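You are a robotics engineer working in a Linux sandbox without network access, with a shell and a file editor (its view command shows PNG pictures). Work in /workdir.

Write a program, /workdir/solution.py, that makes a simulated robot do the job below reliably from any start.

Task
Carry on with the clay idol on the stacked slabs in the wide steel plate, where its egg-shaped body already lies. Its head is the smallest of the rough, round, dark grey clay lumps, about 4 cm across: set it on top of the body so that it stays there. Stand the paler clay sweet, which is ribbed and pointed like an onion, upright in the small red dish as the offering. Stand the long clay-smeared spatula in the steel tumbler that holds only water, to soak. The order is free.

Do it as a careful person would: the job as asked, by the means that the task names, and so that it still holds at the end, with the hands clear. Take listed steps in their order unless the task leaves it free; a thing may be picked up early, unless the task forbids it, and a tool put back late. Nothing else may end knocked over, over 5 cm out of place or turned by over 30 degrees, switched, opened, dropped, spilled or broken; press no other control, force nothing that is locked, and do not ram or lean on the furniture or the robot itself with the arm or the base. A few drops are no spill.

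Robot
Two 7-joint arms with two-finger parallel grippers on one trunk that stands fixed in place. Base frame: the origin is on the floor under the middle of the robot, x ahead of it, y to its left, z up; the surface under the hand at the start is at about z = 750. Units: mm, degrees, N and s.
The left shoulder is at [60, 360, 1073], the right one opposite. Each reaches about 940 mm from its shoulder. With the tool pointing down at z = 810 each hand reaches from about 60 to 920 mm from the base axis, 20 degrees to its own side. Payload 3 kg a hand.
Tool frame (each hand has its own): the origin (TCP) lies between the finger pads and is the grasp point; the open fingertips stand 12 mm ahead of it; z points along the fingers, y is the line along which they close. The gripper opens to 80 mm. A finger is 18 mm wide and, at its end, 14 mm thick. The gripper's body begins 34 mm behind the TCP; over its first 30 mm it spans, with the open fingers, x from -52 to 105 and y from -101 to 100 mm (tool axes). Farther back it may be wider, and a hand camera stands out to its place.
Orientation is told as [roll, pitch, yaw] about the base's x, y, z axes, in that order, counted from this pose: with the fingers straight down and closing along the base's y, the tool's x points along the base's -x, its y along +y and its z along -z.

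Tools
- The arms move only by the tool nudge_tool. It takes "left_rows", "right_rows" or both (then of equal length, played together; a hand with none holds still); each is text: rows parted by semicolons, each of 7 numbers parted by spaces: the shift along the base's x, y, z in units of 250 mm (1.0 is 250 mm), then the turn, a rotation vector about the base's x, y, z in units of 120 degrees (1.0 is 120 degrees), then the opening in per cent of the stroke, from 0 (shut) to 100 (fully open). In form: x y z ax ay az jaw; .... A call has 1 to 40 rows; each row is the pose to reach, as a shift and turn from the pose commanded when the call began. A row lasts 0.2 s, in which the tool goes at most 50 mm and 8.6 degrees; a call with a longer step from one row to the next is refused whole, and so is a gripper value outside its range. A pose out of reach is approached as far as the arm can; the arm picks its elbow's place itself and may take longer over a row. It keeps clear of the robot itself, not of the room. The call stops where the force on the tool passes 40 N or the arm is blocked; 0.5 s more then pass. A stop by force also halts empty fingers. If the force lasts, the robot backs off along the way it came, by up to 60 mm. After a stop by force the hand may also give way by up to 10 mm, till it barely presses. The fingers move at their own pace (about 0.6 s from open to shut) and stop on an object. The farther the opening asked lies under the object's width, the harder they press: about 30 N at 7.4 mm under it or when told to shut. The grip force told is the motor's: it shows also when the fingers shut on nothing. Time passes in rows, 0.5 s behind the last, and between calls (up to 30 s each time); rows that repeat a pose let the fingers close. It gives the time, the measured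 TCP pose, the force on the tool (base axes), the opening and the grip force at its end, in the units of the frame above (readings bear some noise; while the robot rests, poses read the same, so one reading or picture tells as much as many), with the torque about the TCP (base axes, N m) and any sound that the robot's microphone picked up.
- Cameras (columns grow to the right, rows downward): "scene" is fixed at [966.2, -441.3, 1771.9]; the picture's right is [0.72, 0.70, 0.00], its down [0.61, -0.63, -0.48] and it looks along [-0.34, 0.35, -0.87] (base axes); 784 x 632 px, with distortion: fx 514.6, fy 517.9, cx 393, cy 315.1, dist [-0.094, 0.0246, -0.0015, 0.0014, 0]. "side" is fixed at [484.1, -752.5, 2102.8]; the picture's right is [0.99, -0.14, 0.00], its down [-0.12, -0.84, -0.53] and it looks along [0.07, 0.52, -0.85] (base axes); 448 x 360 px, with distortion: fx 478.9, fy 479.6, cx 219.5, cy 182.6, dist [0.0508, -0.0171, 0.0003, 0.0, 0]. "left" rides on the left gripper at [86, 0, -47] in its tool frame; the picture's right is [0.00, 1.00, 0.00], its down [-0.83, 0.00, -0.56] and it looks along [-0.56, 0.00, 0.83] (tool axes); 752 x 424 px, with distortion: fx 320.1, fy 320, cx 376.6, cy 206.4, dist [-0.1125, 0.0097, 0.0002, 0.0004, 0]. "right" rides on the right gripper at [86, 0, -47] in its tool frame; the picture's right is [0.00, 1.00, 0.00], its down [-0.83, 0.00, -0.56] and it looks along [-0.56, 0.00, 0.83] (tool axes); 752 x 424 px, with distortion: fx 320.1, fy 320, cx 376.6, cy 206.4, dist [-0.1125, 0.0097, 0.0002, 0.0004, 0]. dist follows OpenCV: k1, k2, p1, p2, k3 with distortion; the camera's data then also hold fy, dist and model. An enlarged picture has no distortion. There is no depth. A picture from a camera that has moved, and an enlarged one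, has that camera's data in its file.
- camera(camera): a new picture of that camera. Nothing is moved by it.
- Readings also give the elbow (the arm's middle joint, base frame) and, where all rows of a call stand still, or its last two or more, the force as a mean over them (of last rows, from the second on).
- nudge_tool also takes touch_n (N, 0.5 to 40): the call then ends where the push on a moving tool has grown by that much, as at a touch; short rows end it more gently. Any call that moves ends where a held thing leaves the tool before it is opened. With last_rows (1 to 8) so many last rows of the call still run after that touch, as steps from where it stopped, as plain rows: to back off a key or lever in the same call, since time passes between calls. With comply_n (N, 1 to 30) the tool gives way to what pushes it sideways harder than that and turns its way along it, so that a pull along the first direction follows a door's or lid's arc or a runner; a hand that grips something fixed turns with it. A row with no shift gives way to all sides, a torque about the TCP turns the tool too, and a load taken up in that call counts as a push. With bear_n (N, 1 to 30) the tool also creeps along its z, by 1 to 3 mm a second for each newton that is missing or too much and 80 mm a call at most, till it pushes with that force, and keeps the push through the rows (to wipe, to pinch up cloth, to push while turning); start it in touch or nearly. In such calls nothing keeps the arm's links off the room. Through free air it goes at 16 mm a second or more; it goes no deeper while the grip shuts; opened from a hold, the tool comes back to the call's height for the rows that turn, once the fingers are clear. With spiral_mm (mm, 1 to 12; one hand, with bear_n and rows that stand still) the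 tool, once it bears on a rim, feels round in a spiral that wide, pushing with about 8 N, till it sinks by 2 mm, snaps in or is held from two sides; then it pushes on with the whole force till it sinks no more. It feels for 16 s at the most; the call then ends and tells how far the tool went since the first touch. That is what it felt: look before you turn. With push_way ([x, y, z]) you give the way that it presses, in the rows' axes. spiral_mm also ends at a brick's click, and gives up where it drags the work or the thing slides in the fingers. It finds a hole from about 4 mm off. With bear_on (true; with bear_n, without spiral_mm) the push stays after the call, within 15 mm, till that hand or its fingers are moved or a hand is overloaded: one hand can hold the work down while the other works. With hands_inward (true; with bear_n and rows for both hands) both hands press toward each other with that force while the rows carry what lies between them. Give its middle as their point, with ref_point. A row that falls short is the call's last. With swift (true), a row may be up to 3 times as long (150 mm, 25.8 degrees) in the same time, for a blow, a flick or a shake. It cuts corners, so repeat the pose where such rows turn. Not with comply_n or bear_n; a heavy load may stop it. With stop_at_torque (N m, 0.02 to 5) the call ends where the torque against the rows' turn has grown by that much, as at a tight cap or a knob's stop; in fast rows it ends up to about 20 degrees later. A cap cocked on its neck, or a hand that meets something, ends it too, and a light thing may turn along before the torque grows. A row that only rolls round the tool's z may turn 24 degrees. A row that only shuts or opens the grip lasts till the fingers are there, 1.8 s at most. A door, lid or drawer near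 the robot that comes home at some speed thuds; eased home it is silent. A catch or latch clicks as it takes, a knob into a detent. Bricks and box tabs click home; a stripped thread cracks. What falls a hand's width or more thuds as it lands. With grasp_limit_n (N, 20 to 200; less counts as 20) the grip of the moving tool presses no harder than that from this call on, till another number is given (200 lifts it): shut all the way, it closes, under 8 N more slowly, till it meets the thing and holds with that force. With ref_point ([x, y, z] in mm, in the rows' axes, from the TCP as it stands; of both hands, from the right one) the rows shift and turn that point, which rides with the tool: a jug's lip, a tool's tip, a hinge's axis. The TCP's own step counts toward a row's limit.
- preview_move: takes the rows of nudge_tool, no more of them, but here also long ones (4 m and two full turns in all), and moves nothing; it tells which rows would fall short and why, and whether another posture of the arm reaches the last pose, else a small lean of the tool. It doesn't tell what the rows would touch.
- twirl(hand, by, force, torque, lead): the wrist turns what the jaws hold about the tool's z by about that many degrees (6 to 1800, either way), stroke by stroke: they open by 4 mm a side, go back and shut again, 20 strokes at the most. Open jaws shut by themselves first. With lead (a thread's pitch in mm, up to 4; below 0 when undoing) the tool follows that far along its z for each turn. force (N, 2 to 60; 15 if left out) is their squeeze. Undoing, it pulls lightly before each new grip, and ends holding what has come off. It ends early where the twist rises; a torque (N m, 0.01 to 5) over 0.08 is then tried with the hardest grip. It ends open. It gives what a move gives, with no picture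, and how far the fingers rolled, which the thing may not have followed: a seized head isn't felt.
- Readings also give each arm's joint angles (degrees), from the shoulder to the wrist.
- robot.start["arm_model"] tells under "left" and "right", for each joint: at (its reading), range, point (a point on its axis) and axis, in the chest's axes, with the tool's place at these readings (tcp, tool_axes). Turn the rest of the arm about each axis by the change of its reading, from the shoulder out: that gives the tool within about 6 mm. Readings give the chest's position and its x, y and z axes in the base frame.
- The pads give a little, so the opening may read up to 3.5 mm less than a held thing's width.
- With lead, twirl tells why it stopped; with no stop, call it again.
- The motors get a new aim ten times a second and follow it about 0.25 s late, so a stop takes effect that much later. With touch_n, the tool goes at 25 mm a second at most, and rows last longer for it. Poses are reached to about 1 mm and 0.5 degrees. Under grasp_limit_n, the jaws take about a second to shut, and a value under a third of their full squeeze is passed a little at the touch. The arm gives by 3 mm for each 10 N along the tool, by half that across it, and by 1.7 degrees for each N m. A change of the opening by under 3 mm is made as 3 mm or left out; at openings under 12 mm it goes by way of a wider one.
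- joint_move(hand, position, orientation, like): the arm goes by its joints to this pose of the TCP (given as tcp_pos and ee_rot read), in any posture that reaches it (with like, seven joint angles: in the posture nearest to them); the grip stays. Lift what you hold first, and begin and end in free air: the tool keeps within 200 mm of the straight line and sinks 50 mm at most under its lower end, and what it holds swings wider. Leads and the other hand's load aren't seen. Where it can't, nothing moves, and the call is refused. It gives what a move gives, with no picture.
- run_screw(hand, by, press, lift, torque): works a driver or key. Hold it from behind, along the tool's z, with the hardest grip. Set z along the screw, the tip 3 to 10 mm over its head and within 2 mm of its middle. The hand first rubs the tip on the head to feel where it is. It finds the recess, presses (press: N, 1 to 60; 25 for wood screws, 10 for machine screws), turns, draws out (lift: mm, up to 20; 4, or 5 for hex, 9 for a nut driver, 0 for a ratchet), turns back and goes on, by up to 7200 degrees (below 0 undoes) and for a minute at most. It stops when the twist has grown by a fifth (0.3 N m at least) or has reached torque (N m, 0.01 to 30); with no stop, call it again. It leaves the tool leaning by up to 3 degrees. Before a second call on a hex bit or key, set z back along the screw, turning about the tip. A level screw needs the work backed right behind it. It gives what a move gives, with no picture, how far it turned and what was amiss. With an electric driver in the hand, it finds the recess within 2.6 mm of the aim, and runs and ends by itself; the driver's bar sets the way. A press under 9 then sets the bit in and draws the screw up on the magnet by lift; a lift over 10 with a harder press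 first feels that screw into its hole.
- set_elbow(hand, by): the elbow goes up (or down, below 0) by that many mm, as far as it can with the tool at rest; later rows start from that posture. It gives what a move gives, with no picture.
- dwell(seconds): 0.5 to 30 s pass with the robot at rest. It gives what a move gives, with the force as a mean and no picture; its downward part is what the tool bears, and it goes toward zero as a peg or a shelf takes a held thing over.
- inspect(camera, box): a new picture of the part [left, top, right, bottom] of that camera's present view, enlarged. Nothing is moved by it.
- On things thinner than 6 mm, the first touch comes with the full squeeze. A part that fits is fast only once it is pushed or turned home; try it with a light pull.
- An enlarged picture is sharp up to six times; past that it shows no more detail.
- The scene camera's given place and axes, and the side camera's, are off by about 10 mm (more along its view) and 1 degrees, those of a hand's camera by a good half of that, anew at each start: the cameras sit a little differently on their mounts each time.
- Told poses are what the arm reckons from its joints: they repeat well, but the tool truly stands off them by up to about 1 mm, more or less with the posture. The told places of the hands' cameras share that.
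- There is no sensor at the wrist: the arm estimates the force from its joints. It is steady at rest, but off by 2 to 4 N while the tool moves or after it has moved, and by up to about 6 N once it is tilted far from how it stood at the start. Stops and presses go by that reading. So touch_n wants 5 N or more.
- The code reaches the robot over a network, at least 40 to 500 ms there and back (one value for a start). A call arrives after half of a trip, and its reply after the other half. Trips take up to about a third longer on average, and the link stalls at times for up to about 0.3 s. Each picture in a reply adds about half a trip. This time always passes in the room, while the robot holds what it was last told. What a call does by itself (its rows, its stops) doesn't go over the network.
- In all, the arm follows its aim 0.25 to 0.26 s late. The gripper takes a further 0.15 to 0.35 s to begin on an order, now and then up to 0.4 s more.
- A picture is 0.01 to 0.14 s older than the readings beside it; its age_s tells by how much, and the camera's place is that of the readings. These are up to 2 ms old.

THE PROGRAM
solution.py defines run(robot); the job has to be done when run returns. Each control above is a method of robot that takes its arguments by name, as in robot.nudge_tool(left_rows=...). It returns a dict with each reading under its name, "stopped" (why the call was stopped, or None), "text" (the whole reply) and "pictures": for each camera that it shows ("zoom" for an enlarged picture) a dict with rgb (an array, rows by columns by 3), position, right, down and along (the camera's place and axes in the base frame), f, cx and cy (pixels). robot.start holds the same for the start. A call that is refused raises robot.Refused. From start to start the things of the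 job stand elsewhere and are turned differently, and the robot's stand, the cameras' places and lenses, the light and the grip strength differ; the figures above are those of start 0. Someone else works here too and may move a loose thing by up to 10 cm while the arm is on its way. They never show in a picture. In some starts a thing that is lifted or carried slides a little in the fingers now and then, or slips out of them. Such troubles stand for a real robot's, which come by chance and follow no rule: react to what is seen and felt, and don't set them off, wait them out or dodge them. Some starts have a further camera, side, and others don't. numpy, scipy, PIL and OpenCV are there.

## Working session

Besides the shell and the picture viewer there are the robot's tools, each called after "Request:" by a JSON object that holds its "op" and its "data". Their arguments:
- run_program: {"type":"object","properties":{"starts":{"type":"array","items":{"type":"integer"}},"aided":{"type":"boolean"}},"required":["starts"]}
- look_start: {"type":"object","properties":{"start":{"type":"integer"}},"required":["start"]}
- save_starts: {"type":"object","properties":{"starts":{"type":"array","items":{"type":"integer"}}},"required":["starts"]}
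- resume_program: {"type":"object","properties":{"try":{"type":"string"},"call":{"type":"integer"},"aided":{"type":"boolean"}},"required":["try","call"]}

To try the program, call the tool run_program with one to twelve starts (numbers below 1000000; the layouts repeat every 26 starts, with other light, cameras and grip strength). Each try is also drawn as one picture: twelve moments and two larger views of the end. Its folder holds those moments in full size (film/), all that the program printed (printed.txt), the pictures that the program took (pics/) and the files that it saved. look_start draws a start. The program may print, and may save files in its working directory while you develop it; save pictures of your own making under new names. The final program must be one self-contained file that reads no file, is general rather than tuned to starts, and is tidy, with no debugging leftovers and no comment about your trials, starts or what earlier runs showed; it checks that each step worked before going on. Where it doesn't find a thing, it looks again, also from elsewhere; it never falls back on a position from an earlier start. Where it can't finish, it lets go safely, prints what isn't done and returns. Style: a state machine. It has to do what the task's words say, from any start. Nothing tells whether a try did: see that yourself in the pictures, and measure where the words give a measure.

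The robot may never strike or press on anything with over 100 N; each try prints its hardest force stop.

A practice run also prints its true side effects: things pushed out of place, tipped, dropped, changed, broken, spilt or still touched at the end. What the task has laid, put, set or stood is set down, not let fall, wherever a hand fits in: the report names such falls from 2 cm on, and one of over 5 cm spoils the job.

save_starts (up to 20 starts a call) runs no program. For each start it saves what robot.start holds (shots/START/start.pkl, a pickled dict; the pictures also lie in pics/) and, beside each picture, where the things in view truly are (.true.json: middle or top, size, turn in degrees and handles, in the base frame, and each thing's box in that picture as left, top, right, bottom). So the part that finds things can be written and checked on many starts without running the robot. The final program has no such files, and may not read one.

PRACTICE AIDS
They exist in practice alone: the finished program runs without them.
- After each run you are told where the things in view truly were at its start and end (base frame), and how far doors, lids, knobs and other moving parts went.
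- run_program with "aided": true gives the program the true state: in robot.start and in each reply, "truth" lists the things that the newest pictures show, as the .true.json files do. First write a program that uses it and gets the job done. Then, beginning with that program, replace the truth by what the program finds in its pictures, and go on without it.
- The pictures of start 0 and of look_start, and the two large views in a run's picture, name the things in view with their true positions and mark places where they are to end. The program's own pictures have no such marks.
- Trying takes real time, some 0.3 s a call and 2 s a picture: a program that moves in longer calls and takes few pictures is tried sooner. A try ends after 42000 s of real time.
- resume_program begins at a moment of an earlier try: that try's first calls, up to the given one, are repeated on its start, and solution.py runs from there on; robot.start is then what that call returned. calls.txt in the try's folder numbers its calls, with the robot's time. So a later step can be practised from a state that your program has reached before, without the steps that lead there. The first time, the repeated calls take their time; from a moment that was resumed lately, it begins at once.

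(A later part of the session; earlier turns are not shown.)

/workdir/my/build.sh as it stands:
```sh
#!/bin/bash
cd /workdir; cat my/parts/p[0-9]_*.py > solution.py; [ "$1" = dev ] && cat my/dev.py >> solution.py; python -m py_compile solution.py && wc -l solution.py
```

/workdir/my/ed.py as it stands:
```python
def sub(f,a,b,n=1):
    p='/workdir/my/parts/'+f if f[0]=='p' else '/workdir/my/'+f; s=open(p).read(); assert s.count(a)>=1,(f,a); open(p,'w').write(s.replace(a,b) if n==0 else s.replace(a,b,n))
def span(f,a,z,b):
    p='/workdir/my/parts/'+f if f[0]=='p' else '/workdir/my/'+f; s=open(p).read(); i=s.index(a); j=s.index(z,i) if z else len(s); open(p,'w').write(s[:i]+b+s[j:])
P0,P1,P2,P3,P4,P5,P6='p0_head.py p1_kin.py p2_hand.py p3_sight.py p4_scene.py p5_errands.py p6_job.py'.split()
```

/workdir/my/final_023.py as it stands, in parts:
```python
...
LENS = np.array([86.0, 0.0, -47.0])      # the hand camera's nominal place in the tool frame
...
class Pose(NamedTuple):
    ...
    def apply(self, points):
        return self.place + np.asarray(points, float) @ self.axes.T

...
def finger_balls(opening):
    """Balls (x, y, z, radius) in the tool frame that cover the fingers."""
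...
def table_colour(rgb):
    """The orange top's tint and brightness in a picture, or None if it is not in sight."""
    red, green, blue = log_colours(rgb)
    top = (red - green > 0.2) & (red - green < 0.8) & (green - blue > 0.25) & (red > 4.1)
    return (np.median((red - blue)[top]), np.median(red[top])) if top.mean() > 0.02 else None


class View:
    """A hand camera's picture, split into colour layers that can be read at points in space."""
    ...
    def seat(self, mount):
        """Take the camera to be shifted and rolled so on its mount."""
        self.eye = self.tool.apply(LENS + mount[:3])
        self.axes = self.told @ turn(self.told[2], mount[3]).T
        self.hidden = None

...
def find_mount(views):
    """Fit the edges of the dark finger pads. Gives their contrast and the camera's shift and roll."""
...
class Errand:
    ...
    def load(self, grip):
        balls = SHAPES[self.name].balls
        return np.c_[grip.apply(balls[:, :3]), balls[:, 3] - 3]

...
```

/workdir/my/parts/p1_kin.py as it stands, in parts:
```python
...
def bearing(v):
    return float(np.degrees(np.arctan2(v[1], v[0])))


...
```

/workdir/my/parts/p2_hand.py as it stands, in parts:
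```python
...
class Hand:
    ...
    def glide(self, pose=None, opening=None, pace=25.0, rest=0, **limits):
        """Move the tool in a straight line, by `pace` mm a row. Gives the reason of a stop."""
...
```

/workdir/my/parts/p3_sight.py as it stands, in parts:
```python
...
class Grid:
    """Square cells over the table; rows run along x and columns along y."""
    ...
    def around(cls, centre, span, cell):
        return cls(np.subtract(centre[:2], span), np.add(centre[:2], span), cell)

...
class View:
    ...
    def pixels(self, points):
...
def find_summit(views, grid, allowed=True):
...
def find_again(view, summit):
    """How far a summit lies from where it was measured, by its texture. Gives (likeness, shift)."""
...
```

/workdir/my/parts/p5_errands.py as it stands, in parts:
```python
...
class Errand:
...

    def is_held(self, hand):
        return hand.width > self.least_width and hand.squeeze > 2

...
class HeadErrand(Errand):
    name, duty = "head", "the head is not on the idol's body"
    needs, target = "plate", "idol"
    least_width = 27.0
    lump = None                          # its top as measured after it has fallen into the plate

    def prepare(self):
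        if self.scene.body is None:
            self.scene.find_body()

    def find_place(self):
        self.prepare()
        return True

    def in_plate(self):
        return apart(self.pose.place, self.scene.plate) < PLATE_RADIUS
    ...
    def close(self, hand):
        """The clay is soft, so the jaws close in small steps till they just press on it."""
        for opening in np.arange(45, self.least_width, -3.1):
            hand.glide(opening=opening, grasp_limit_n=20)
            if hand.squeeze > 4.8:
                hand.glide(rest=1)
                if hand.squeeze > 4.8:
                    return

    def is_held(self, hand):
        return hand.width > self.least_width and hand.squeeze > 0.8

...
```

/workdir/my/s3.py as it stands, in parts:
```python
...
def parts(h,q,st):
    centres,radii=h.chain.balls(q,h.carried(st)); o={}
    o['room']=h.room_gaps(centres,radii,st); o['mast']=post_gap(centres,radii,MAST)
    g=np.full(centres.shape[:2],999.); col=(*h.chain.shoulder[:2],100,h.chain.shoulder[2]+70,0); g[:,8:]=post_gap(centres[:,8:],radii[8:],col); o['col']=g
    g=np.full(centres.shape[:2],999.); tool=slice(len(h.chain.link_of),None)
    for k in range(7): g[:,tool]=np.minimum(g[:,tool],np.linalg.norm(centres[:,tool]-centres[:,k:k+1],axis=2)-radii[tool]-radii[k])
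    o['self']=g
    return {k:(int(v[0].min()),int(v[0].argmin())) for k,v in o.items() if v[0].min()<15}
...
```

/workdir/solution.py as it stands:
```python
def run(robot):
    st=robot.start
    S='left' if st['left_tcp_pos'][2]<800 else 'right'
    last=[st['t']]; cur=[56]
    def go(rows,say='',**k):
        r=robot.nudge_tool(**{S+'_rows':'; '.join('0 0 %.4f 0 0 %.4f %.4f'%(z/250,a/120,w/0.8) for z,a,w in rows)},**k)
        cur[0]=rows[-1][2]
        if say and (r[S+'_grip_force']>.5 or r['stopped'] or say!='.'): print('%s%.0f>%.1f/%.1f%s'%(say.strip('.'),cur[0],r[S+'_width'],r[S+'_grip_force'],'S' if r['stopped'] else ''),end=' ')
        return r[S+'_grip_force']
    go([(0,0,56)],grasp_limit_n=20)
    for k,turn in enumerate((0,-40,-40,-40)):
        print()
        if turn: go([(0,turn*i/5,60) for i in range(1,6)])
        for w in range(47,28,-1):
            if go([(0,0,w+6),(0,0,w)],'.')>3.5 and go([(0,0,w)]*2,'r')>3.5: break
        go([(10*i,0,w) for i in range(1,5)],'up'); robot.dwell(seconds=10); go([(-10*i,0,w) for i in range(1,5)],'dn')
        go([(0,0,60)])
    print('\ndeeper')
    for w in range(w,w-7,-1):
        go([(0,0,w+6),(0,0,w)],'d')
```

```bash
cd /workdir && cp my/final_023.py /tmp/f23.py && cat > my/t139.py <<'E'
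import sys; sys.path[:0]=['/tmp','/workdir/my']
from f23 import *; import camu
d='runs/023_start139/pics/'
def tool(p):
    y=p['right']; a=np.radians(34); x=-np.cos(a)*p['down']-np.sin(a)*p['along']; z=np.cos(a)*p['along']-np.sin(a)*p['down']
    R=np.array([x,y,z]).T; return Pose(p['position']-R@LENS,R)
P={n:camu.load(d+n) for n in ['000_left','003_left','006_left','100_left','103_left','144_left','147_left','167_left','086_left','087_zoom','090_zoom','093_zoom','097_zoom','168_zoom']}
def V(n,w=56,mount=None):
    p=P[n]; t=tool(p); b=finger_balls(w)+[0,0,0,3]
    v=View(p,t,w,np.c_[t.apply(b[:,:3]),b[:,3]],table_colour(P[n if 'left' in n else '086_left']['rgb']))
    if mount is not None: v.seat(mount)
    return v
s,m=find_mount([V('003_left',80),V('006_left',40)]) if len(sys.argv)>1 else (0,None)
print(s,m)
for n in P: t=tool(P[n]); print(n,t.place.round(1),t.axes[:,2].round(2),t.axes[:,0].round(2))
E
python my/t139.py; sed -n 804,834p my/final_023.py; grep -n "def calibrate" -A22 my/final_023.py | head -40; grep -n "def follow" -A22 my/parts/p4_scene.py;  grep -n "def keep_track" -A16 my/parts/p4_scene.py; grep -n "def find_body" -A16 my/parts/p4_scene.py; grep find_mount runs/024_start139/log.txt
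```

```text
0 None
000_left [ 509.4  361.8 1079.2] [ 0. -0. -1.] [-1. -0. -0.]
003_left [333.7 200.4 992.7] [-0.57  0.01 -0.82] [-0.82  0.    0.57]
006_left [333.7 200.4 992.7] [-0.57  0.01 -0.82] [-0.82  0.    0.57]
100_left [412.5 -30.3 887.3] [-0.24  0.24 -0.94] [-0.67  0.66  0.33]
103_left [404.6 -28.7 807. ] [-0.23  0.24 -0.94] [-0.67  0.66  0.33]
144_left [405.2  -8.6 887.3] [-0.12 -0.12 -0.98] [ 0.7   0.7  -0.17]
147_left [402.8 -11.2 808.4] [-0.12 -0.12 -0.98] [ 0.7   0.7  -0.17]
167_left [679.2  58.3 868.2] [ 0.17 -0.05 -0.98] [-0.95  0.25 -0.18]
086_left [737.6 131.7 938.7] [-0.23 -0.41 -0.88] [-0.44 -0.76  0.47]
087_zoom [737.6 131.6 938.7] [-0.23 -0.41 -0.88] [-0.44 -0.76  0.47]
090_zoom [681.9 132.1 938.8] [-0.23 -0.41 -0.88] [-0.44 -0.76  0.47]
093_zoom [681.6  75.5 938.5] [-0.23 -0.41 -0.88] [-0.44 -0.76  0.47]
097_zoom [737.4  76.3 938.4] [-0.23 -0.41 -0.88] [-0.44 -0.76  0.47]
168_zoom [679.2  58.3 868.3] [ 0.17 -0.05 -0.98] [-0.95  0.25 -0.18]
def find_mount(views):
    """Fit the edges of the dark finger pads. Gives their contrast and the camera's shift and roll."""
    def edge(width, out):
        points = [(0, side * (width / 2 + y), out) for side in (-1, 1) for y in range(3, 9)]
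        points += [(0, side * (width / 2 + PAD_THICKNESS + 0.75 * out), z)
                   for side in (-1, 1) for z in range(-14, -1, 2)]
        return PAD_EDGE + points

    def contrast(shifts, reach):
        total = 0
        for view in views:
            for sign in (-1, 1):
                pixels = view.pixels(view.tool.apply(edge(view.width, sign * reach) - shifts[:, None]))
                light = np.minimum(view.read(view.layers["light"], pixels), 0.8)
                total = total + sign * mean_of(light, 0.4, axis=1)
        return total / len(views)

    def seated(mount, reach):
        for view in views:
            view.seat(mount)
        return contrast(np.zeros((1, 3)), reach)[0]

    seated(np.zeros(4), 1)
    shifts = np.mgrid[-18:19:1.5, -15:16:1.5, -18:19:1.5].reshape(3, -1).T
    mount = np.r_[shifts[np.argmax(contrast(shifts, 1.5))], 0]
    for reach in (1.0, 0.4):
        mount = climb(lambda x: 10 * seated(x, reach), mount, [reach] * 4)
    return seated(mount, 1.0), mount


# --------------------------------------------------------------------------- the things
1261:    def calibrate(self, hand):
1262-        """Seat a camera by its fingers, seen against the bare front of the table."""
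1263-        for x, y, lean in ((290, 200, 35), (330, 120, 45), (290, 280, 40), (370, 200, 25)):
1264-            if self.stand(hand, (x, y * hand.chain.outward, TABLE + 330), lean):
1265-                views = []
1266-                for opening in (45, 80):
1267-                    hand.glide(opening=opening, rest=2)
1268-                    views.append(hand.look())
1269-                contrast, mount = find_mount(views)
1270-                if contrast > 0.3:
1271-                    hand.mount = mount
1272-                    return
1273-        raise Setback(f"the {hand.side} camera does not show its fingers clearly")
1274-
1275-    def survey(self, wanted):
1276-        """Look over the whole table for the wanted things, from further places if need be."""
1277-        views = []
1278-        for stands in STANDS:
1279-            for side, x, y, lean in stands:
1280-                hand = getattr(self.rig, side)
1281-                if self.stand(hand, (x, y, SURVEY_HEIGHT), lean):
1282-                    views.append(hand.look())
1283-                    if self.room.clutter is None and side == "left":
--
1910:    def calibrate(self):
1911-        for hand in self.rig.hands:
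1912-            if hand.mount is None:
1913-                self.scene.calibrate(hand)
1914-        return self.survey
1915-
1916-    def survey(self):
1917-        wanted = {name for errand in self.open_errands() for name in (errand.name, errand.needs)}
1918-        self.scene.survey(wanted)
1919-        return self.seek
1920-
1921-    def seek(self):
1922-        """A thing that has left the fingers and is not on the table may lie at or near its place."""
1923-        known = self.scene.known()
1924-        for errand in self.open_errands():
1925-            if self.count[errand.name] and errand.name not in known and errand.needs in known:
229:    def follow(self, view, name):
230-        """Check a thing against a new picture, as it may have been moved. Tells whether it is seen."""
231-        shape, pose = SHAPES[name], self.poses[name]
232-        if np.isnan(outline_match(view, shape, pose)):
233-            shape = shape._replace(parts=shape.parts[:1])
234-        likeness, fitted = fit([view], shape, pose)
235-        if likeness > GOOD_MATCH[name] + 0.2:
236-            self.note(name, fitted)
237-            return True
238-        inside = view.sample(shape.layer, pose.apply(np.vstack(shape.parts) * 0.7
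239-                                                     + np.vstack(shape.parts).mean(axis=0) * 0.3))
240-        return likeness > 0.25 and mean_of(inside, 0.0) > 0.6
241-
242-    def keep_track(self, view, name):
243-        """Make sure by a new picture where the dish or the tumbler stands."""
244-        place = self.poses[name].place
245-        if not (self.follow(view, name) or self.take_best(name, [view], place, margin=0.1)):
246-            raise Setback(f"the {name} is not where it was")
247-
248-    def watch_neighbours(self, view, but):
249-        """Note where the dish and the tumbler are now, if the picture shows them elsewhere."""
250-        for name in {"dish", "tumbler"} & set(self.poses) - {but}:
251-            if match([view], SHAPES[name], self.poses[name]) < 0.3:
242:    def keep_track(self, view, name):
243-        """Make sure by a new picture where the dish or the tumbler stands."""
244-        place = self.poses[name].place
245-        if not (self.follow(view, name) or self.take_best(name, [view], place, margin=0.1)):
246-            raise Setback(f"the {name} is not where it was")
247-
248-    def watch_neighbours(self, view, but):
249-        """Note where the dish and the tumbler are now, if the picture shows them elsewhere."""
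250-        for name in {"dish", "tumbler"} & set(self.poses) - {but}:
251-            if match([view], SHAPES[name], self.poses[name]) < 0.3:
252-                self.take_best(name, [view], self.poses[name].place, margin=0.2)
253-
254-    # the idol
255-
256-    def stereo(self, point, height, zoom=None):
257-        """A hand and its four pictures of a place, from the corners of a small square above it."""
258-        corners = np.array([(28, 28, 0), (-28, 28, 0), (-28, -28, 0), (28, -28, 0)], float)
269:    def find_body(self):
270-        """Measure the egg-shaped body, the highest thing on the slabs."""
271-        hand, views = self.stereo(self.plate, 330)
272-        self.bare_plate = self.bare_plate or (hand, hand.posture, views[-1])
273-        top = find_summit(views, Grid.around(self.plate, 85, 1.5)).top
274-        body = find_summit(self.stereo(top, 270, zoom=55)[1], Grid.around(top, 55, 1.0))
275-        if not (TABLE + 45 < body.top[2] < TABLE + 85 and 700 < body.area < 3000):
276-            self.plate = None
277-            raise Setback("the idol's body is not clear")
278-        self.body = body
279-        ends = [body.top + s * body.lengthwise for s in (-12, 12)]
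280-        self.room.put("idol", [(x, y, 23, top + 2) for x, y, top in ends])
281-
282-    def beside_body(self, grid):
283-        return np.all([grid.distance(post) > post[2] + 1 for post in self.room.posts["idol"]], axis=0)
284-
285-    def find_in_plate(self):
    find_mount (np.float64(0.44), array([ 6.1,  0.3, -6.2, -0. ]))
    find_mount (np.float64(0.42), array([-1.8,  5.8, -7.5, -0.1]))
```

```bash
cd /workdir && cat >> my/t139.py <<'E'
m=np.array([6.1,.3,-6.2,0]); sh=SHAPES['head']; ims=[]
for n in ['100_left','103_left','144_left','147_left']:
    v=V(n,56,m); l,p=fit([v],sh,Pose(np.array([396.,-19,750])))
    print(n,round(l,2),p.place.round(1))
    im=v.rgb.copy(); h=cv2.convexHull(v.pixels(p.apply(sh.parts[0])).astype(np.int32)); cv2.polylines(im,[h],True,(0,255,0),1)
    c=h[:,0].mean(0).astype(int); x0,y0=c[0]-110,min(c[1]-90,424-180); ims.append(cv2.resize(im[y0:y0+180,x0:x0+220],None,fx=2,fy=2))
vs=[V(n,56,m) for n in ['087_zoom','090_zoom','093_zoom','097_zoom']]
b=find_summit(vs,Grid.around(np.array([681,56,815.]),55,1.)); print(b.top,bearing(b.lengthwise),b.area)
print(find_again(V('168_zoom',30,m),b))
row=[]
import glob
for f in ['runs/023_start139/pics/167_left.png']+[g.replace('zoom','left') for g in []]:
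    row.append(cv2.imread(f)[:,:,::-1])
for r in ['024_start139','023_start141','023_start147']:
    for f in sorted(glob.glob('runs/%s/pics/*_left.png'%r)+glob.glob('runs/%s/pics/*_right.png'%r)):
        t=tool(camu.load(f[:-4]))
        if 855<t.place[2]<880 and t.place[0]>660 and -20<t.place[1]<130: row.append(cv2.imread(f)[:,:,::-1]); print(f); break
row=[cv2.resize(i[244:424,266:486],None,fx=2,fy=2) for i in row]
while len(row)<4: row.append(row[0]*0)
cv2.imwrite('my/s139b.png',np.vstack([np.hstack(ims),np.hstack(row)])[:,:,::-1])
E
python my/t139.py | tail -9
```

```text
100_left 0.74 [394.8 -18.9 750. ]
103_left 0.72 [395.7 -18.7 750. ]
144_left 0.63 [394.  -21.2 750. ]
147_left 0.46 [394.5 -24.1 750. ]
[681.87468139  57.7404418  815.5       ] 159.45796861377227 2354.0
(0.6405966854238043, array([-0.5, -0.5,  0. ]))
runs/024_start139/pics/120_left.png
runs/023_start141/pics/119_right.png
runs/023_start147/pics/112_left.png
```

View /workdir/my/s139b.png

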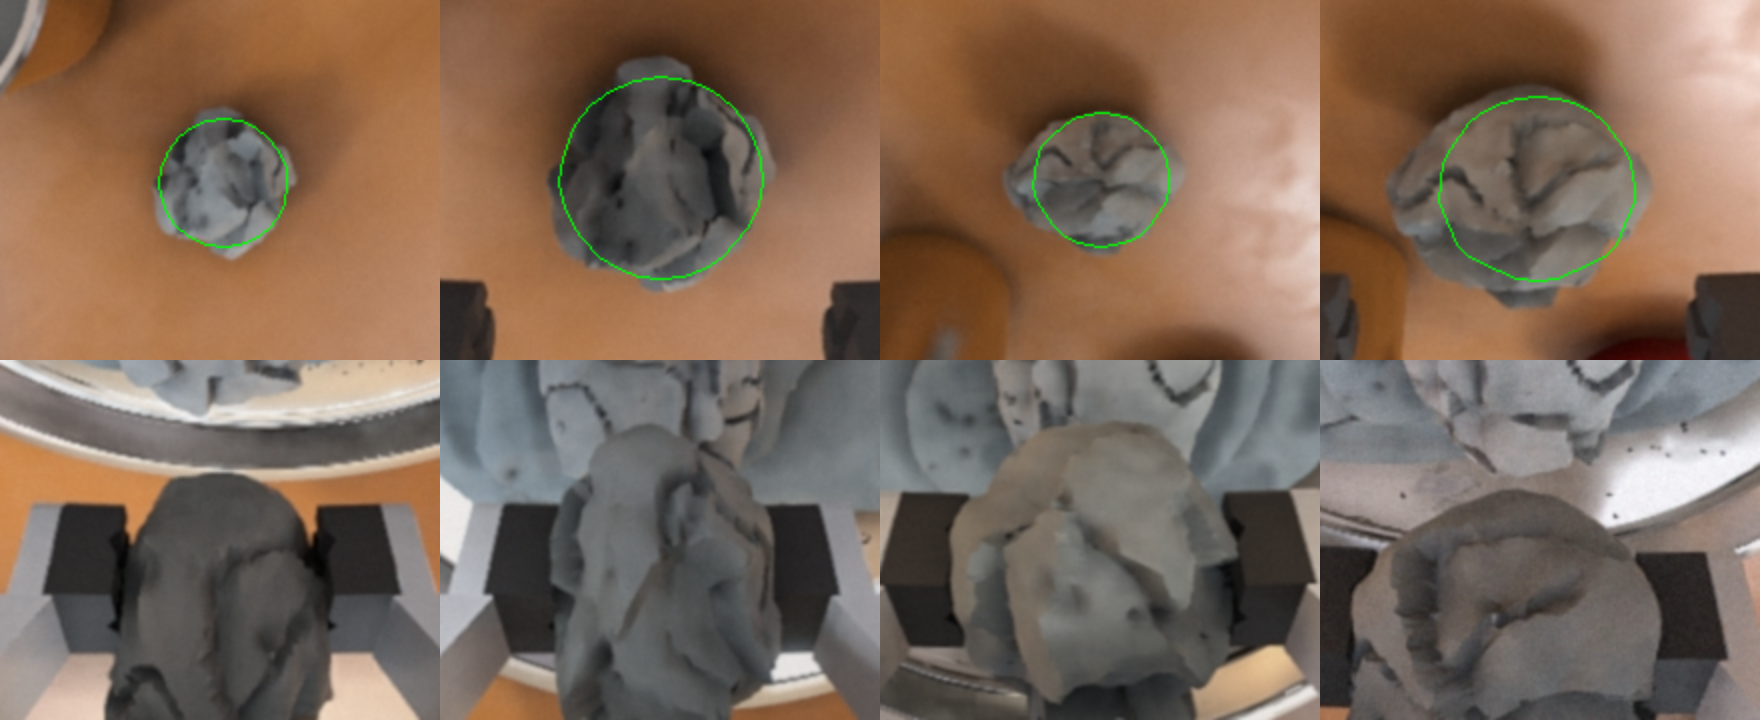

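```bash
cd /workdir && python - <<'E'
import sys; sys.path.insert(0,'my')
from ed import *
span(P5,'        """The clay is soft, so the jaws close in small','    def is_held(self, hand):\n        return hand.width > self.least_width and hand.squeeze > 0.8',
'''        """The clay is soft, so the jaws close a millimetre at a time till they just press on it.

        They cannot make so short a stroke: each step goes by way of a wider opening.
        """
        for opening in np.arange(self.WIDEST, self.least_width, -1):
            hand.glide(opening=opening + 6, grasp_limit_n=20)
            hand.glide(opening=opening)
            if hand.squeeze > self.SQUEEZE:
                hand.glide(rest=1)
                if hand.squeeze > self.SQUEEZE:
                    return

''')
sub(P5,'''    lump = None                          # its top as measured after it has fallen into the plate
''','''    lump = None                          # its top as measured after it has fallen into the plate
    WIDEST = 47.0
    SQUEEZE = 3.5                        # N: enough to carry it, too little to dent it
''')
E
my/build.sh dev; grep -n -A32 "^class HeadErrand" solution.py | head -12; cat my/rep.py
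```

```text
2187 solution.py
1612:class HeadErrand(Errand):
1613-    name, duty = "head", "the head is not on the idol's body"
1614-    needs, target = "plate", "idol"
1615-    least_width = 27.0
1616-    lump = None                          # its top as measured after it has fallen into the plate
1617-    WIDEST = 47.0
1618-    SQUEEZE = 3.5                        # N: enough to carry it, too little to dent it
1619-
1620-    def prepare(self):
1621-        if self.scene.body is None:
1622-            self.scene.find_body()
1623-
import sys,glob,re
for d in sorted(glob.glob(f'/workdir/runs/{sys.argv[1]}_start*'),key=lambda s:int(s.split('start')[1])):
    L=open(d+'/log.txt').read().split('\n'); o=[]; held=None
    for l in L:
        s=l.strip()
        if s.startswith('STATE approach'): m=re.findall(r"'(\w+)'",s); o.append('| %s:%s%s'%(m[0][:2],m[1][0],'' if m[2]=='deliver' else '*'+m[2][0]))
        elif s.startswith('setback'): o.append('!'+re.sub(r'stopped.*?hand\): ','',s[11:])[:42]+'!')
        elif s.startswith('rim_shine'): o.append('rim'+s[10:])
        elif s.startswith('find_slide'): o.append('sl'+re.sub(r'array|\s','',s[11:]))
        elif s.startswith('find_change'): o.append('ch'+re.sub(r'array|\s','',s[12:]))
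        elif s.startswith('leaning_handle'): o.append('H'+s[15:])
        elif s.startswith('raised_area'): o.append('A'+s[12:])
        elif s.startswith('find_again'): o.append('ag'+s[12:16])
        elif s.startswith('find_mount'): o.append('m'+re.search(r'0\.\d+',s).group())
        elif s.startswith(('not done','Traceback')): o.append(s[:25])
    print(d.split('start')[1],' '.join(o))
```

Request:
{"op": "run_program", "data": {"starts": [152,153,154,155,156,157,158,159,160,161,162,165], "aided": false}}

```text
start 152: the program ran to its end; ended at 446 s after 278 calls; force stops 0; side effects: none; picture: runs/030_start152/film.png
truly, at the start (base frame, mm): small stock lump middle [395.0, -20.0, 766.0]; clay ball middle [680.0, 56.0, 797.0]; dry clay modak middle [289.0, 108.0, 772.0], turned 75.0 degrees; red diya top [357.0, -429.0, 756.0], turned -171.0 degrees; clay spatula middle [276.0, 251.0, 765.0], turned 107.0 degrees; rinsing tumbler middle [342.0, -149.0, 799.0], turned -89.0 degrees; small steel bowl middle [618.0, 348.0, 768.0], turned -90.0 degrees; yellow flower bunch middle [759.0, 471.0, 1105.0], turned -90.0 degrees; small clay slab middle [680.0, 56.0, 774.0]; large clay slab middle [682.0, 74.0, 761.0]; wide steel plate middle [671.0, 76.0, 759.0], turned -90.0 degrees; tall vase middle [759.0, 488.0, 963.0], turned -90.0 degrees; string lights lead middle [378.0, 585.0, 1170.0]; newspaper sheet middle [625.0, -295.0, 750.0], its own corners [[482.0, -142.0, 750.0], [499.0, -462.0, 751.0], [768.0, -448.0, 750.0], [751.0, -128.0, 751.0]], 100% lying open; red lamp dish middle [357.0, -429.0, 762.0], turned -171.0 degrees; string lights plug middle [300.0, 585.0, 1110.0], turned 0.0 degrees
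truly, at the end (base frame, mm): small stock lump middle [681.0, 58.0, 832.0]; clay ball middle [680.0, 56.0, 796.0]; dry clay modak middle [361.0, -432.0, 778.0], turned 97.0 degrees; red diya top [357.0, -429.0, 756.0], turned -171.0 degrees; clay spatula middle [316.0, -147.0, 846.0], turned 0.0 degrees; rinsing tumbler middle [342.0, -149.0, 799.0], turned -89.0 degrees; string lights lead middle [378.0, 585.0, 1170.0]; string lights plug middle [300.0, 585.0, 1110.0], turned 0.0 degrees; yellow flower bunch middle [759.0, 471.0, 1105.0], turned -90.0 degrees; socket switch middle [300.0, 583.0, 1022.0], turned to 8.0 degrees (shut -8.0, open 8.0)
truly, parts that move: socket switch turns from -8 (shut) to 8 (open) degrees: 8 at the start, 8 to 8 on the way, 8 at the end; wheel head turns from 0 (shut) to 360 (open) degrees: 0 at the start, 0 to 0 on the way, 0 at the end; left table drawer slides from 0 (shut) to 320 (open) mm: 0 at the start, 0 to 0 on the way, 0 at the end
setback in approach: the sweet is not where it was
setback in grasp: stopped in row 3 (right hand): the held thing left the tool; the commanded pose is now the m

start 153: the program ran to its end; ended at 258 s after 183 calls; force stops 0; side effects: none; picture: runs/030_start153/film.png
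truly, at the start (base frame, mm): small stock lump middle [445.0, -20.0, 766.0]; clay ball middle [730.0, 56.0, 797.0]; dry clay modak middle [315.0, 72.0, 772.0], turned -104.0 degrees; red diya top [290.0, -162.0, 756.0], turned 89.0 degrees; clay spatula middle [435.0, 288.0, 765.0], turned -27.0 degrees; rinsing tumbler middle [354.0, -358.0, 799.0], turned 129.0 degrees; string lights lead middle [428.0, 585.0, 1170.0]; yellow flower bunch middle [809.0, 471.0, 1105.0], turned -90.0 degrees; string lights plug middle [350.0, 585.0, 1110.0], turned 0.0 degrees; socket switch middle [350.0, 583.0, 1022.0], turned to 8.0 degrees (shut -8.0, open 8.0); small steel bowl middle [668.0, 348.0, 768.0], turned -90.0 degrees; newspaper sheet middle [675.0, -295.0, 750.0], its own corners [[532.0, -142.0, 750.0], [548.0, -462.0, 751.0], [818.0, -448.0, 750.0], [801.0, -128.0, 751.0]], 100% lying open; small clay slab middle [730.0, 56.0, 774.0]
truly, at the end (base frame, mm): small stock lump middle [733.0, 55.0, 832.0]; clay ball middle [730.0, 56.0, 796.0]; dry clay modak middle [288.0, -164.0, 778.0], turned -149.0 degrees; red diya top [290.0, -162.0, 756.0], turned 89.0 degrees; clay spatula middle [341.0, -335.0, 846.0], turned -61.0 degrees; rinsing tumbler middle [354.0, -358.0, 799.0], turned 129.0 degrees; string lights lead middle [428.0, 585.0, 1170.0]; string lights plug middle [350.0, 585.0, 1110.0], turned 0.0 degrees; socket switch middle [350.0, 583.0, 1022.0], turned to 8.0 degrees (shut -8.0, open 8.0); yellow flower bunch middle [809.0, 471.0, 1105.0], turned -90.0 degrees
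truly, parts that move: socket switch turns from -8 (shut) to 8 (open) degrees: 8 at the start, 8 to 8 on the way, 8 at the end; wheel head turns from 0 (shut) to 360 (open) degrees: 0 at the start, 0 to 0 on the way, 0 at the end; left table drawer slides from 0 (shut) to 320 (open) mm: 0 at the start, 0 to 0 on the way, 0 at the end

start 154: the program ran to its end; ended at 445 s after 257 calls; force stops 0; side effects: none; picture: runs/030_start154/film.png
truly, at the start (base frame, mm): small stock lump middle [445.0, -70.0, 766.0]; clay ball middle [730.0, 6.0, 797.0]; dry clay modak middle [306.0, 169.0, 772.0], turned 98.0 degrees; red diya top [416.0, -300.0, 756.0], turned 133.0 degrees; clay spatula middle [336.0, 401.0, 765.0], turned -143.0 degrees; rinsing tumbler middle [332.0, -124.0, 799.0], turned 176.0 degrees; string lights lead middle [428.0, 535.0, 1170.0]; string lights plug middle [350.0, 535.0, 1110.0], turned 0.0 degrees; socket switch middle [350.0, 533.0, 1022.0], turned to 8.0 degrees (shut -8.0, open 8.0); yellow flower bunch middle [809.0, 421.0, 1105.0], turned -90.0 degrees; newspaper sheet middle [675.0, -345.0, 750.0], its own corners [[532.0, -192.0, 750.0], [548.0, -512.0, 751.0], [818.0, -498.0, 750.0], [801.0, -178.0, 751.0]], 100% lying open; small steel bowl middle [668.0, 298.0, 768.0], turned -90.0 degrees; small clay slab middle [730.0, 6.0, 774.0]; large clay slab middle [732.0, 24.0, 761.0]; wide steel plate middle [721.0, 25.0, 759.0], turned -90.0 degrees
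truly, at the end (base frame, mm): small stock lump middle [732.0, 6.0, 832.0]; clay ball middle [730.0, 6.0, 796.0]; dry clay modak middle [417.0, -296.0, 778.0], turned 90.0 degrees; red diya top [416.0, -300.0, 756.0], turned 133.0 degrees; clay spatula middle [306.0, -131.0, 846.0], turned 11.0 degrees; rinsing tumbler middle [332.0, -124.0, 799.0], turned 176.0 degrees; string lights lead middle [428.0, 535.0, 1170.0]; string lights plug middle [350.0, 535.0, 1110.0], turned 0.0 degrees; socket switch middle [350.0, 533.0, 1022.0], turned to 8.0 degrees (shut -8.0, open 8.0); yellow flower bunch middle [809.0, 421.0, 1105.0], turned -90.0 degrees
truly, parts that move: socket switch turns from -8 (shut) to 8 (open) degrees: 8 at the start, 8 to 8 on the way, 8 at the end; wheel head turns from 0 (shut) to 360 (open) degrees: 0 at the start, 0 to 0 on the way, 0 at the end; left table drawer slides from 0 (shut) to 320 (open) mm: 0 at the start, 0 to 0 on the way, 0 at the end
setback in grasp: stopped in row 3 (right hand): the held thing left the tool; the commanded pose is now the m

start 155: the program ran to its end; ended at 326 s after 194 calls; force stops 0; side effects: none; picture: runs/030_start155/film.png
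truly, at the start (base frame, mm): small stock lump middle [395.0, -20.0, 766.0]; clay ball middle [680.0, 56.0, 797.0]; dry clay modak middle [374.0, 196.0, 772.0], turned -126.0 degrees; red diya top [425.0, -471.0, 756.0], turned -4.0 degrees; clay spatula middle [434.0, 412.0, 765.0], turned -39.0 degrees; rinsing tumbler middle [399.0, -185.0, 799.0], turned -17.0 degrees; yellow flower bunch middle [759.0, 471.0, 1105.0], turned -90.0 degrees; string lights lead middle [378.0, 585.0, 1170.0]; tall vase middle [759.0, 488.0, 963.0], turned -90.0 degrees; string lights plug middle [300.0, 585.0, 1110.0], turned 0.0 degrees; small steel bowl middle [618.0, 348.0, 768.0], turned -90.0 degrees; socket switch middle [300.0, 583.0, 1022.0], turned to 8.0 degrees (shut -8.0, open 8.0); newspaper sheet middle [625.0, -295.0, 750.0], its own corners [[482.0, -142.0, 750.0], [498.0, -462.0, 751.0], [768.0, -448.0, 750.0], [751.0, -128.0, 751.0]], 100% lying open
truly, at the end (base frame, mm): small stock lump middle [681.0, 55.0, 832.0]; clay ball middle [680.0, 56.0, 796.0]; dry clay modak middle [420.0, -472.0, 778.0], turned 173.0 degrees; red diya top [425.0, -471.0, 756.0], turned -4.0 degrees; clay spatula middle [382.0, -205.0, 846.0], turned 44.0 degrees; rinsing tumbler middle [399.0, -185.0, 799.0], turned -17.0 degrees; string lights lead middle [378.0, 585.0, 1170.0]; string lights plug middle [300.0, 585.0, 1110.0], turned 0.0 degrees; yellow flower bunch middle [759.0, 471.0, 1105.0], turned -90.0 degrees; socket switch middle [300.0, 583.0, 1022.0], turned to 8.0 degrees (shut -8.0, open 8.0)
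truly, parts that move: socket switch turns from -8 (shut) to 8 (open) degrees: 8 at the start, 8 to 8 on the way, 8 at the end; wheel head turns from 0 (shut) to 360 (open) degrees: 0 at the start, 0 to 0 on the way, 0 at the end; press lid turns from 0 (shut) to 105 (open) degrees: -0 at the start, -0 to -0 on the way, -0 at the end

start 156: the program ran to its end; ended at 262 s after 193 calls; force stops 0; side effects: none; picture: runs/030_start156/film.png
truly, at the start (base frame, mm): small stock lump middle [445.0, -70.0, 766.0]; clay ball middle [730.0, 6.0, 797.0]; dry clay modak middle [360.0, 118.0, 772.0], turned 121.0 degrees; red diya top [379.0, -317.0, 756.0], turned 121.0 degrees; clay spatula middle [410.0, 381.0, 765.0], turned 133.0 degrees; rinsing tumbler middle [468.0, -138.0, 799.0], turned -2.0 degrees; small steel bowl middle [668.0, 298.0, 768.0], turned -90.0 degrees; red lamp dish middle [379.0, -317.0, 762.0], turned 121.0 degrees; string lights lead middle [428.0, 535.0, 1170.0]; small clay slab middle [730.0, 6.0, 774.0]; wide steel plate middle [721.0, 25.0, 759.0], turned -90.0 degrees; large clay slab middle [732.0, 24.0, 761.0]; yellow flower bunch middle [809.0, 421.0, 1105.0], turned -90.0 degrees; newspaper sheet middle [675.0, -345.0, 750.0], its own corners [[532.0, -192.0, 750.0], [548.0, -512.0, 751.0], [818.0, -498.0, 750.0], [801.0, -178.0, 751.0]], 100% lying open; tall vase middle [809.0, 438.0, 963.0], turned -90.0 degrees
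truly, at the end (base frame, mm): small stock lump middle [732.0, 7.0, 832.0]; clay ball middle [730.0, 6.0, 796.0]; dry clay modak middle [376.0, -317.0, 778.0], turned 75.0 degrees; red diya top [379.0, -317.0, 756.0], turned 121.0 degrees; clay spatula middle [444.0, -150.0, 846.0], turned 30.0 degrees; rinsing tumbler middle [468.0, -138.0, 799.0], turned -2.0 degrees; string lights lead middle [428.0, 535.0, 1170.0]; string lights plug middle [350.0, 535.0, 1110.0], turned 0.0 degrees; socket switch middle [350.0, 533.0, 1022.0], turned to 8.0 degrees (shut -8.0, open 8.0); yellow flower bunch middle [809.0, 421.0, 1105.0], turned -90.0 degrees
truly, parts that move: wheel head turns from 0 (shut) to 360 (open) degrees: 0 at the start, 0 to 0 on the way, 0 at the end; socket switch turns from -8 (shut) to 8 (open) degrees: 8 at the start, 8 to 8 on the way, 8 at the end

start 157: the program ran to its end; ended at 266 s after 183 calls; force stops 0; side effects: none; picture: runs/030_start157/film.png
truly, at the start (base frame, mm): small stock lump middle [445.0, -20.0, 766.0]; clay ball middle [730.0, 56.0, 797.0]; dry clay modak middle [350.0, -45.0, 772.0], turned -12.0 degrees; red diya top [487.0, -474.0, 756.0], turned -2.0 degrees; clay spatula middle [349.0, 208.0, 765.0], turned -95.0 degrees; rinsing tumbler middle [408.0, -139.0, 799.0], turned -105.0 degrees; yellow flower bunch middle [809.0, 471.0, 1105.0], turned -90.0 degrees; small steel bowl middle [668.0, 348.0, 768.0], turned -90.0 degrees; tall vase middle [809.0, 488.0, 963.0], turned -90.0 degrees; small clay slab middle [730.0, 56.0, 774.0]; large clay slab middle [732.0, 74.0, 761.0]; newspaper sheet middle [675.0, -295.0, 750.0], its own corners [[532.0, -142.0, 750.0], [548.0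, -462.0, 751.0], [818.0, -448.0, 750.0], [801.0, -128.0, 751.0]], 100% lying open; wide steel plate middle [721.0, 75.0, 759.0], turned -90.0 degrees; wheel head middle [680.0, -575.0, 815.0], turned to 0.0 degrees (shut 0.0, open 360.0); red lamp dish middle [487.0, -474.0, 762.0], turned -2.0 degrees; clay scrap middle [868.0, 309.0, 757.0]
truly, at the end (base frame, mm): small stock lump middle [731.0, 58.0, 832.0]; clay ball middle [730.0, 56.0, 796.0]; dry clay modak middle [487.0, -473.0, 778.0], turned -72.0 degrees; red diya top [487.0, -474.0, 756.0], turned -2.0 degrees; clay spatula middle [433.0, -129.0, 846.0], turned -165.0 degrees; rinsing tumbler middle [408.0, -139.0, 799.0], turned -105.0 degrees; string lights lead middle [428.0, 585.0, 1170.0]; string lights plug middle [350.0, 585.0, 1110.0], turned 0.0 degrees; socket switch middle [350.0, 583.0, 1022.0], turned to 8.0 degrees (shut -8.0, open 8.0); yellow flower bunch middle [809.0, 471.0, 1105.0], turned -90.0 degrees
truly, parts that move: wheel head turns from 0 (shut) to 360 (open) degrees: 0 at the start, 0 to 0 on the way, 0 at the end; socket switch turns from -8 (shut) to 8 (open) degrees: 8 at the start, 8 to 8 on the way, 8 at the end; press lid turns from 0 (shut) to 105 (open) degrees: -0 at the start, -0 to -0 on the way, -0 at the end

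start 158: the program ran to its end; ended at 327 s after 230 calls; force stops 0; side effects: none; picture: runs/030_start158/film.png
truly, at the start (base frame, mm): small stock lump middle [445.0, -70.0, 766.0]; clay ball middle [730.0, 6.0, 797.0]; dry clay modak middle [406.0, 103.0, 772.0], turned -106.0 degrees; red diya top [400.0, -456.0, 756.0], turned 69.0 degrees; clay spatula middle [340.0, 412.0, 765.0], turned -128.0 degrees; rinsing tumbler middle [375.0, -152.0, 799.0], turned 34.0 degrees; yellow flower bunch middle [809.0, 421.0, 1105.0], turned -90.0 degrees; string lights lead middle [428.0, 535.0, 1170.0]; string lights plug middle [350.0, 535.0, 1110.0], turned 0.0 degrees; tall vase middle [809.0, 438.0, 963.0], turned -90.0 degrees; socket switch middle [350.0, 533.0, 1022.0], turned to 8.0 degrees (shut -8.0, open 8.0); small steel bowl middle [668.0, 298.0, 768.0], turned -90.0 degrees; newspaper sheet middle [675.0, -345.0, 750.0], its own corners [[532.0, -192.0, 750.0], [548.0, -512.0, 751.0], [818.0, -498.0, 750.0], [801.0, -178.0, 751.0]], 100% lying open; red lamp dish middle [400.0, -456.0, 762.0], turned 69.0 degrees
truly, at the end (base frame, mm): small stock lump middle [729.0, 5.0, 832.0]; clay ball middle [730.0, 6.0, 796.0]; dry clay modak middle [397.0, -455.0, 778.0], turned 179.0 degrees; red diya top [400.0, -456.0, 756.0], turned 69.0 degrees; clay spatula middle [394.0, -170.0, 846.0], turned 132.0 degrees; rinsing tumbler middle [375.0, -152.0, 799.0], turned 34.0 degrees; string lights lead middle [428.0, 535.0, 1170.0]; string lights plug middle [350.0, 535.0, 1110.0], turned 0.0 degrees; socket switch middle [350.0, 533.0, 1022.0], turned to 8.0 degrees (shut -8.0, open 8.0); yellow flower bunch middle [809.0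, 421.0, 1105.0], turned -90.0 degrees
truly, parts that move: socket switch turns from -8 (shut) to 8 (open) degrees: 8 at the start, 8 to 8 on the way, 8 at the end; wheel head turns from 0 (shut) to 360 (open) degrees: 0 at the start, 0 to 0 on the way, 0 at the end

start 159: the program ran to its end; ended at 276 s after 180 calls; force stops 0; side effects: none; picture: runs/030_start159/film.png
truly, at the start (base frame, mm): small stock lump middle [445.0, 30.0, 766.0]; clay ball middle [730.0, 106.0, 797.0]; dry clay modak middle [491.0, 106.0, 772.0], turned -68.0 degrees; red diya top [406.0, -360.0, 756.0], turned 28.0 degrees; clay spatula middle [411.0, 398.0, 765.0], turned 147.0 degrees; rinsing tumbler middle [419.0, -204.0, 799.0], turned -22.0 degrees; small steel bowl middle [668.0, 398.0, 768.0], turned -90.0 degrees; small clay slab middle [730.0, 106.0, 774.0]; string lights lead middle [428.0, 635.0, 1170.0]; wide steel plate middle [721.0, 125.0, 759.0], turned -90.0 degrees; large clay slab middle [732.0, 124.0, 761.0]; string lights plug middle [350.0, 635.0, 1110.0], turned 0.0 degrees; yellow flower bunch middle [809.0, 521.0, 1105.0], turned -90.0 degrees; socket switch middle [350.0, 633.0, 1022.0], turned to 8.0 degrees (shut -8.0, open 8.0); newspaper sheet middle [675.0, -245.0, 750.0], its own corners [[532.0, -92.0, 750.0], [548.0, -412.0, 751.0], [818.0, -398.0, 750.0], [801.0, -78.0, 751.0]], 100% lying open; red lamp dish middle [406.0, -360.0, 762.0], turned 28.0 degrees
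truly, at the end (base frame, mm): small stock lump middle [730.0, 108.0, 832.0]; clay ball middle [730.0, 106.0, 796.0]; dry clay modak middle [405.0, -358.0, 778.0], turned -128.0 degrees; red diya top [406.0, -360.0, 756.0], turned 28.0 degrees; clay spatula middle [396.0, -218.0, 846.0], turned 33.0 degrees; rinsing tumbler middle [419.0, -204.0, 799.0], turned -22.0 degrees; string lights lead middle [428.0, 635.0, 1170.0]; string lights plug middle [350.0, 635.0, 1110.0], turned 0.0 degrees; socket switch middle [350.0, 633.0, 1022.0], turned to 8.0 degrees (shut -8.0, open 8.0); yellow flower bunch middle [809.0, 521.0, 1105.0], turned -90.0 degrees
truly, parts that move: socket switch turns from -8 (shut) to 8 (open) degrees: 8 at the start, 8 to 8 on the way, 8 at the end; wheel head turns from 0 (shut) to 360 (open) degrees: 0 at the start, 0 to 0 on the way, 0 at the end

start 160: the program ran to its end; ended at 274 s after 185 calls; force stops 0; side effects: none; picture: runs/030_start160/film.png
truly, at the start (base frame, mm): small stock lump middle [395.0, -70.0, 766.0]; clay ball middle [680.0, 6.0, 797.0]; dry clay modak middle [455.0, 96.0, 772.0], turned -16.0 degrees; red diya top [366.0, -562.0, 756.0], turned -159.0 degrees; clay spatula middle [279.0, 169.0, 765.0], turned 104.0 degrees; rinsing tumbler middle [407.0, -264.0, 799.0], turned -171.0 degrees; yellow flower bunch middle [759.0, 421.0, 1105.0], turned -90.0 degrees; small clay slab middle [680.0, 6.0, 774.0]; large clay slab middle [682.0, 24.0, 761.0]; newspaper sheet middle [625.0, -345.0, 750.0], its own corners [[482.0, -192.0, 750.0], [499.0, -512.0, 751.0], [768.0, -498.0, 750.0], [751.0, -178.0, 751.0]], 100% lying open; wide steel plate middle [671.0, 26.0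, 759.0], turned -90.0 degrees; small steel bowl middle [618.0, 298.0, 768.0], turned -90.0 degrees; wheel head middle [630.0, -625.0, 815.0], turned to 0.0 degrees (shut 0.0, open 360.0); tall vase middle [759.0, 438.0, 963.0], turned -90.0 degrees
truly, at the end (base frame, mm): small stock lump middle [680.0, 9.0, 832.0]; clay ball middle [680.0, 6.0, 796.0]; dry clay modak middle [364.0, -559.0, 778.0], turned -101.0 degrees; red diya top [366.0, -562.0, 756.0], turned -160.0 degrees; clay spatula middle [405.0, -291.0, 845.0], turned 84.0 degrees; rinsing tumbler middle [407.0, -264.0, 799.0], turned -171.0 degrees; string lights lead middle [378.0, 535.0, 1170.0]; string lights plug middle [300.0, 535.0, 1110.0], turned 0.0 degrees; yellow flower bunch middle [759.0, 421.0, 1105.0], turned -90.0 degrees; socket switch middle [300.0, 533.0, 1022.0], turned to 8.0 degrees (shut -8.0, open 8.0)
truly, parts that move: wheel head turns from 0 (shut) to 360 (open) degrees: 0 at the start, 0 to 0 on the way, 0 at the end; socket switch turns from -8 (shut) to 8 (open) degrees: 8 at the start, 8 to 8 on the way, 8 at the end; press lid turns from 0 (shut) to 105 (open) degrees: -0 at the start, -0 to -0 on the way, -0 at the end

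start 161: the program ran to its end; ended at 270 s after 190 calls; force stops 0; side effects: none; picture: runs/030_start161/film.png
truly, at the start (base frame, mm): small stock lump middle [445.0, -20.0, 766.0]; clay ball middle [730.0, 56.0, 797.0]; dry clay modak middle [360.0, 130.0, 772.0], turned -6.0 degrees; red diya top [470.0, -356.0, 756.0], turned -119.0 degrees; clay spatula middle [484.0, 283.0, 765.0], turned -90.0 degrees; rinsing tumbler middle [388.0, -95.0, 799.0], turned -110.0 degrees; red lamp dish middle [470.0, -356.0, 762.0], turned -119.0 degrees; small steel bowl middle [668.0, 348.0, 768.0], turned -90.0 degrees; string lights lead middle [428.0, 585.0, 1170.0]; newspaper sheet middle [675.0, -295.0, 750.0], its own corners [[532.0, -142.0, 750.0], [548.0, -462.0, 751.0], [818.0, -448.0, 750.0], [801.0, -128.0, 751.0]], 100% lying open; string lights plug middle [350.0, 585.0, 1110.0], turned 0.0 degrees; small clay slab middle [730.0, 56.0, 774.0]; wide steel plate middle [721.0, 75.0, 759.0], turned -90.0 degrees; large clay slab middle [732.0, 74.0, 761.0]; yellow flower bunch middle [809.0, 471.0, 1105.0], turned -90.0 degrees; left table drawer middle [470.0, 140.0, 646.0], slid to 0.0 (shut 0.0, open 320.0)
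truly, at the end (base frame, mm): small stock lump middle [731.0, 57.0, 832.0]; clay ball middle [730.0, 56.0, 796.0]; dry clay modak middle [469.0, -355.0, 778.0], turned -66.0 degrees; red diya top [470.0, -356.0, 756.0], turned -119.0 degrees; clay spatula middle [414.0, -101.0, 846.0], turned 163.0 degrees; rinsing tumbler middle [388.0, -95.0, 799.0], turned -110.0 degrees; string lights lead middle [428.0, 585.0, 1170.0]; string lights plug middle [350.0, 585.0, 1110.0], turned 0.0 degrees; socket switch middle [350.0, 583.0, 1022.0], turned to 8.0 degrees (shut -8.0, open 8.0); yellow flower bunch middle [809.0, 471.0, 1105.0], turned -90.0 degrees
truly, parts that move: left table drawer slides from 0 (shut) to 320 (open) mm: 0 at the start, 0 to 0 on the way, 0 at the end; wheel head turns from 0 (shut) to 360 (open) degrees: 0 at the start, 0 to 0 on the way, 0 at the end; socket switch turns from -8 (shut) to 8 (open) degrees: 8 at the start, 8 to 8 on the way, 8 at the end; right table drawer slides from 0 (shut) to 320 (open) mm: 0 at the start, 0 to 0 on the way, 0 at the end

start 162: the program ran to its end; ended at 292 s after 193 calls; force stops 0; side effects: none; picture: runs/030_start162/film.png
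truly, at the start (base frame, mm): small stock lump middle [445.0, -70.0, 766.0]; clay ball middle [730.0, 6.0, 797.0]; dry clay modak middle [279.0, -15.0, 772.0], turned 34.0 degrees; red diya top [494.0, -397.0, 756.0], turned -90.0 degrees; clay spatula middle [447.0, 397.0, 765.0], turned 146.0 degrees; rinsing tumbler middle [299.0, -345.0, 799.0], turned 26.0 degrees; yellow flower bunch middle [809.0, 421.0, 1105.0], turned -90.0 degrees; newspaper sheet middle [675.0, -345.0, 750.0], its own corners [[532.0, -192.0, 750.0], [548.0, -512.0, 751.0], [818.0, -498.0, 750.0], [801.0, -178.0, 751.0]], 100% lying open; red lamp dish middle [494.0, -397.0, 762.0], turned -90.0 degrees; tall vase middle [809.0, 438.0, 963.0], turned -90.0 degrees; string lights lead middle [428.0, 535.0, 1170.0]; small steel bowl middle [668.0, 298.0, 768.0], turned -90.0 degrees; small clay slab middle [730.0, 6.0, 774.0]; wheel head middle [680.0, -625.0, 815.0], turned to 0.0 degrees (shut 0.0, open 360.0); large clay slab middle [732.0, 24.0, 761.0]; wide steel plate middle [721.0, 25.0, 759.0], turned -90.0 degrees
truly, at the end (base frame, mm): small stock lump middle [733.0, 5.0, 832.0]; clay ball middle [730.0, 6.0, 796.0]; dry clay modak middle [491.0, -396.0, 778.0], turned -25.0 degrees; red diya top [494.0, -397.0, 756.0], turned -90.0 degrees; clay spatula middle [299.0, -372.0, 846.0], turned 89.0 degrees; rinsing tumbler middle [299.0, -345.0, 799.0], turned 26.0 degrees; string lights lead middle [428.0, 535.0, 1170.0]; string lights plug middle [350.0, 535.0, 1110.0], turned 0.0 degrees; yellow flower bunch middle [809.0, 421.0, 1105.0], turned -90.0 degrees
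truly, parts that move: wheel head turns from 0 (shut) to 360 (open) degrees: 0 at the start, 0 to 0 on the way, 0 at the end; socket switch turns from -8 (shut) to 8 (open) degrees: 8 at the start, 8 to 8 on the way, 8 at the end; left table drawer slides from 0 (shut) to 320 (open) mm: 0 at the start, 0 to 0 on the way, 0 at the end; right table drawer slides from 0 (shut) to 320 (open) mm: 0 at the start, 0 to 0 on the way, 0 at the end

start 165: the program ran to its end; ended at 274 s after 191 calls; force stops 0; side effects: none; picture: runs/030_start165/film.png
truly, at the start (base frame, mm): small stock lump middle [395.0, -20.0, 766.0]; clay ball middle [680.0, 56.0, 797.0]; dry clay modak middle [344.0, 276.0, 772.0], turned 13.0 degrees; red diya top [331.0, -155.0, 756.0], turned 35.0 degrees; clay spatula middle [397.0, 477.0, 765.0], turned 97.0 degrees; rinsing tumbler middle [304.0, -22.0, 799.0], turned -53.0 degrees; yellow flower bunch middle [759.0, 471.0, 1105.0], turned -90.0 degrees; string lights lead middle [378.0, 585.0, 1170.0]; tall vase middle [759.0, 488.0, 963.0], turned -90.0 degrees; socket switch middle [300.0, 583.0, 1022.0], turned to 8.0 degrees (shut -8.0, open 8.0); small steel bowl middle [618.0, 348.0, 768.0], turned -90.0 degrees; small clay slab middle [680.0, 56.0, 774.0]; large clay slab middle [682.0, 74.0, 761.0]; wide steel plate middle [671.0, 75.0, 759.0], turned -90.0 degrees; newspaper sheet middle [625.0, -295.0, 750.0], its own corners [[482.0, -142.0, 750.0], [498.0, -462.0, 751.0], [768.0, -448.0, 750.0], [751.0, -128.0, 751.0]], 100% lying open
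truly, at the end (base frame, mm): small stock lump middle [680.0, 60.0, 832.0]; clay ball middle [680.0, 56.0, 796.0]; dry clay modak middle [331.0, -150.0, 778.0], turned -32.0 degrees; red diya top [331.0, -155.0, 756.0], turned 35.0 degrees; clay spatula middle [287.0, -1.0, 846.0], turned -44.0 degrees; rinsing tumbler middle [304.0, -22.0, 799.0], turned -53.0 degrees; string lights lead middle [378.0, 585.0, 1170.0]; string lights plug middle [300.0, 585.0, 1110.0], turned 0.0 degrees; yellow flower bunch middle [759.0, 471.0, 1105.0], turned -90.0 degrees; socket switch middle [300.0, 583.0, 1022.0], turned to 8.0 degrees (shut -8.0, open 8.0)
truly, parts that move: socket switch turns from -8 (shut) to 8 (open) degrees: 8 at the start, 8 to 8 on the way, 8 at the end; wheel head turns from 0 (shut) to 360 (open) degrees: 0 at the start, 0 to 0 on the way, 0 at the end
```

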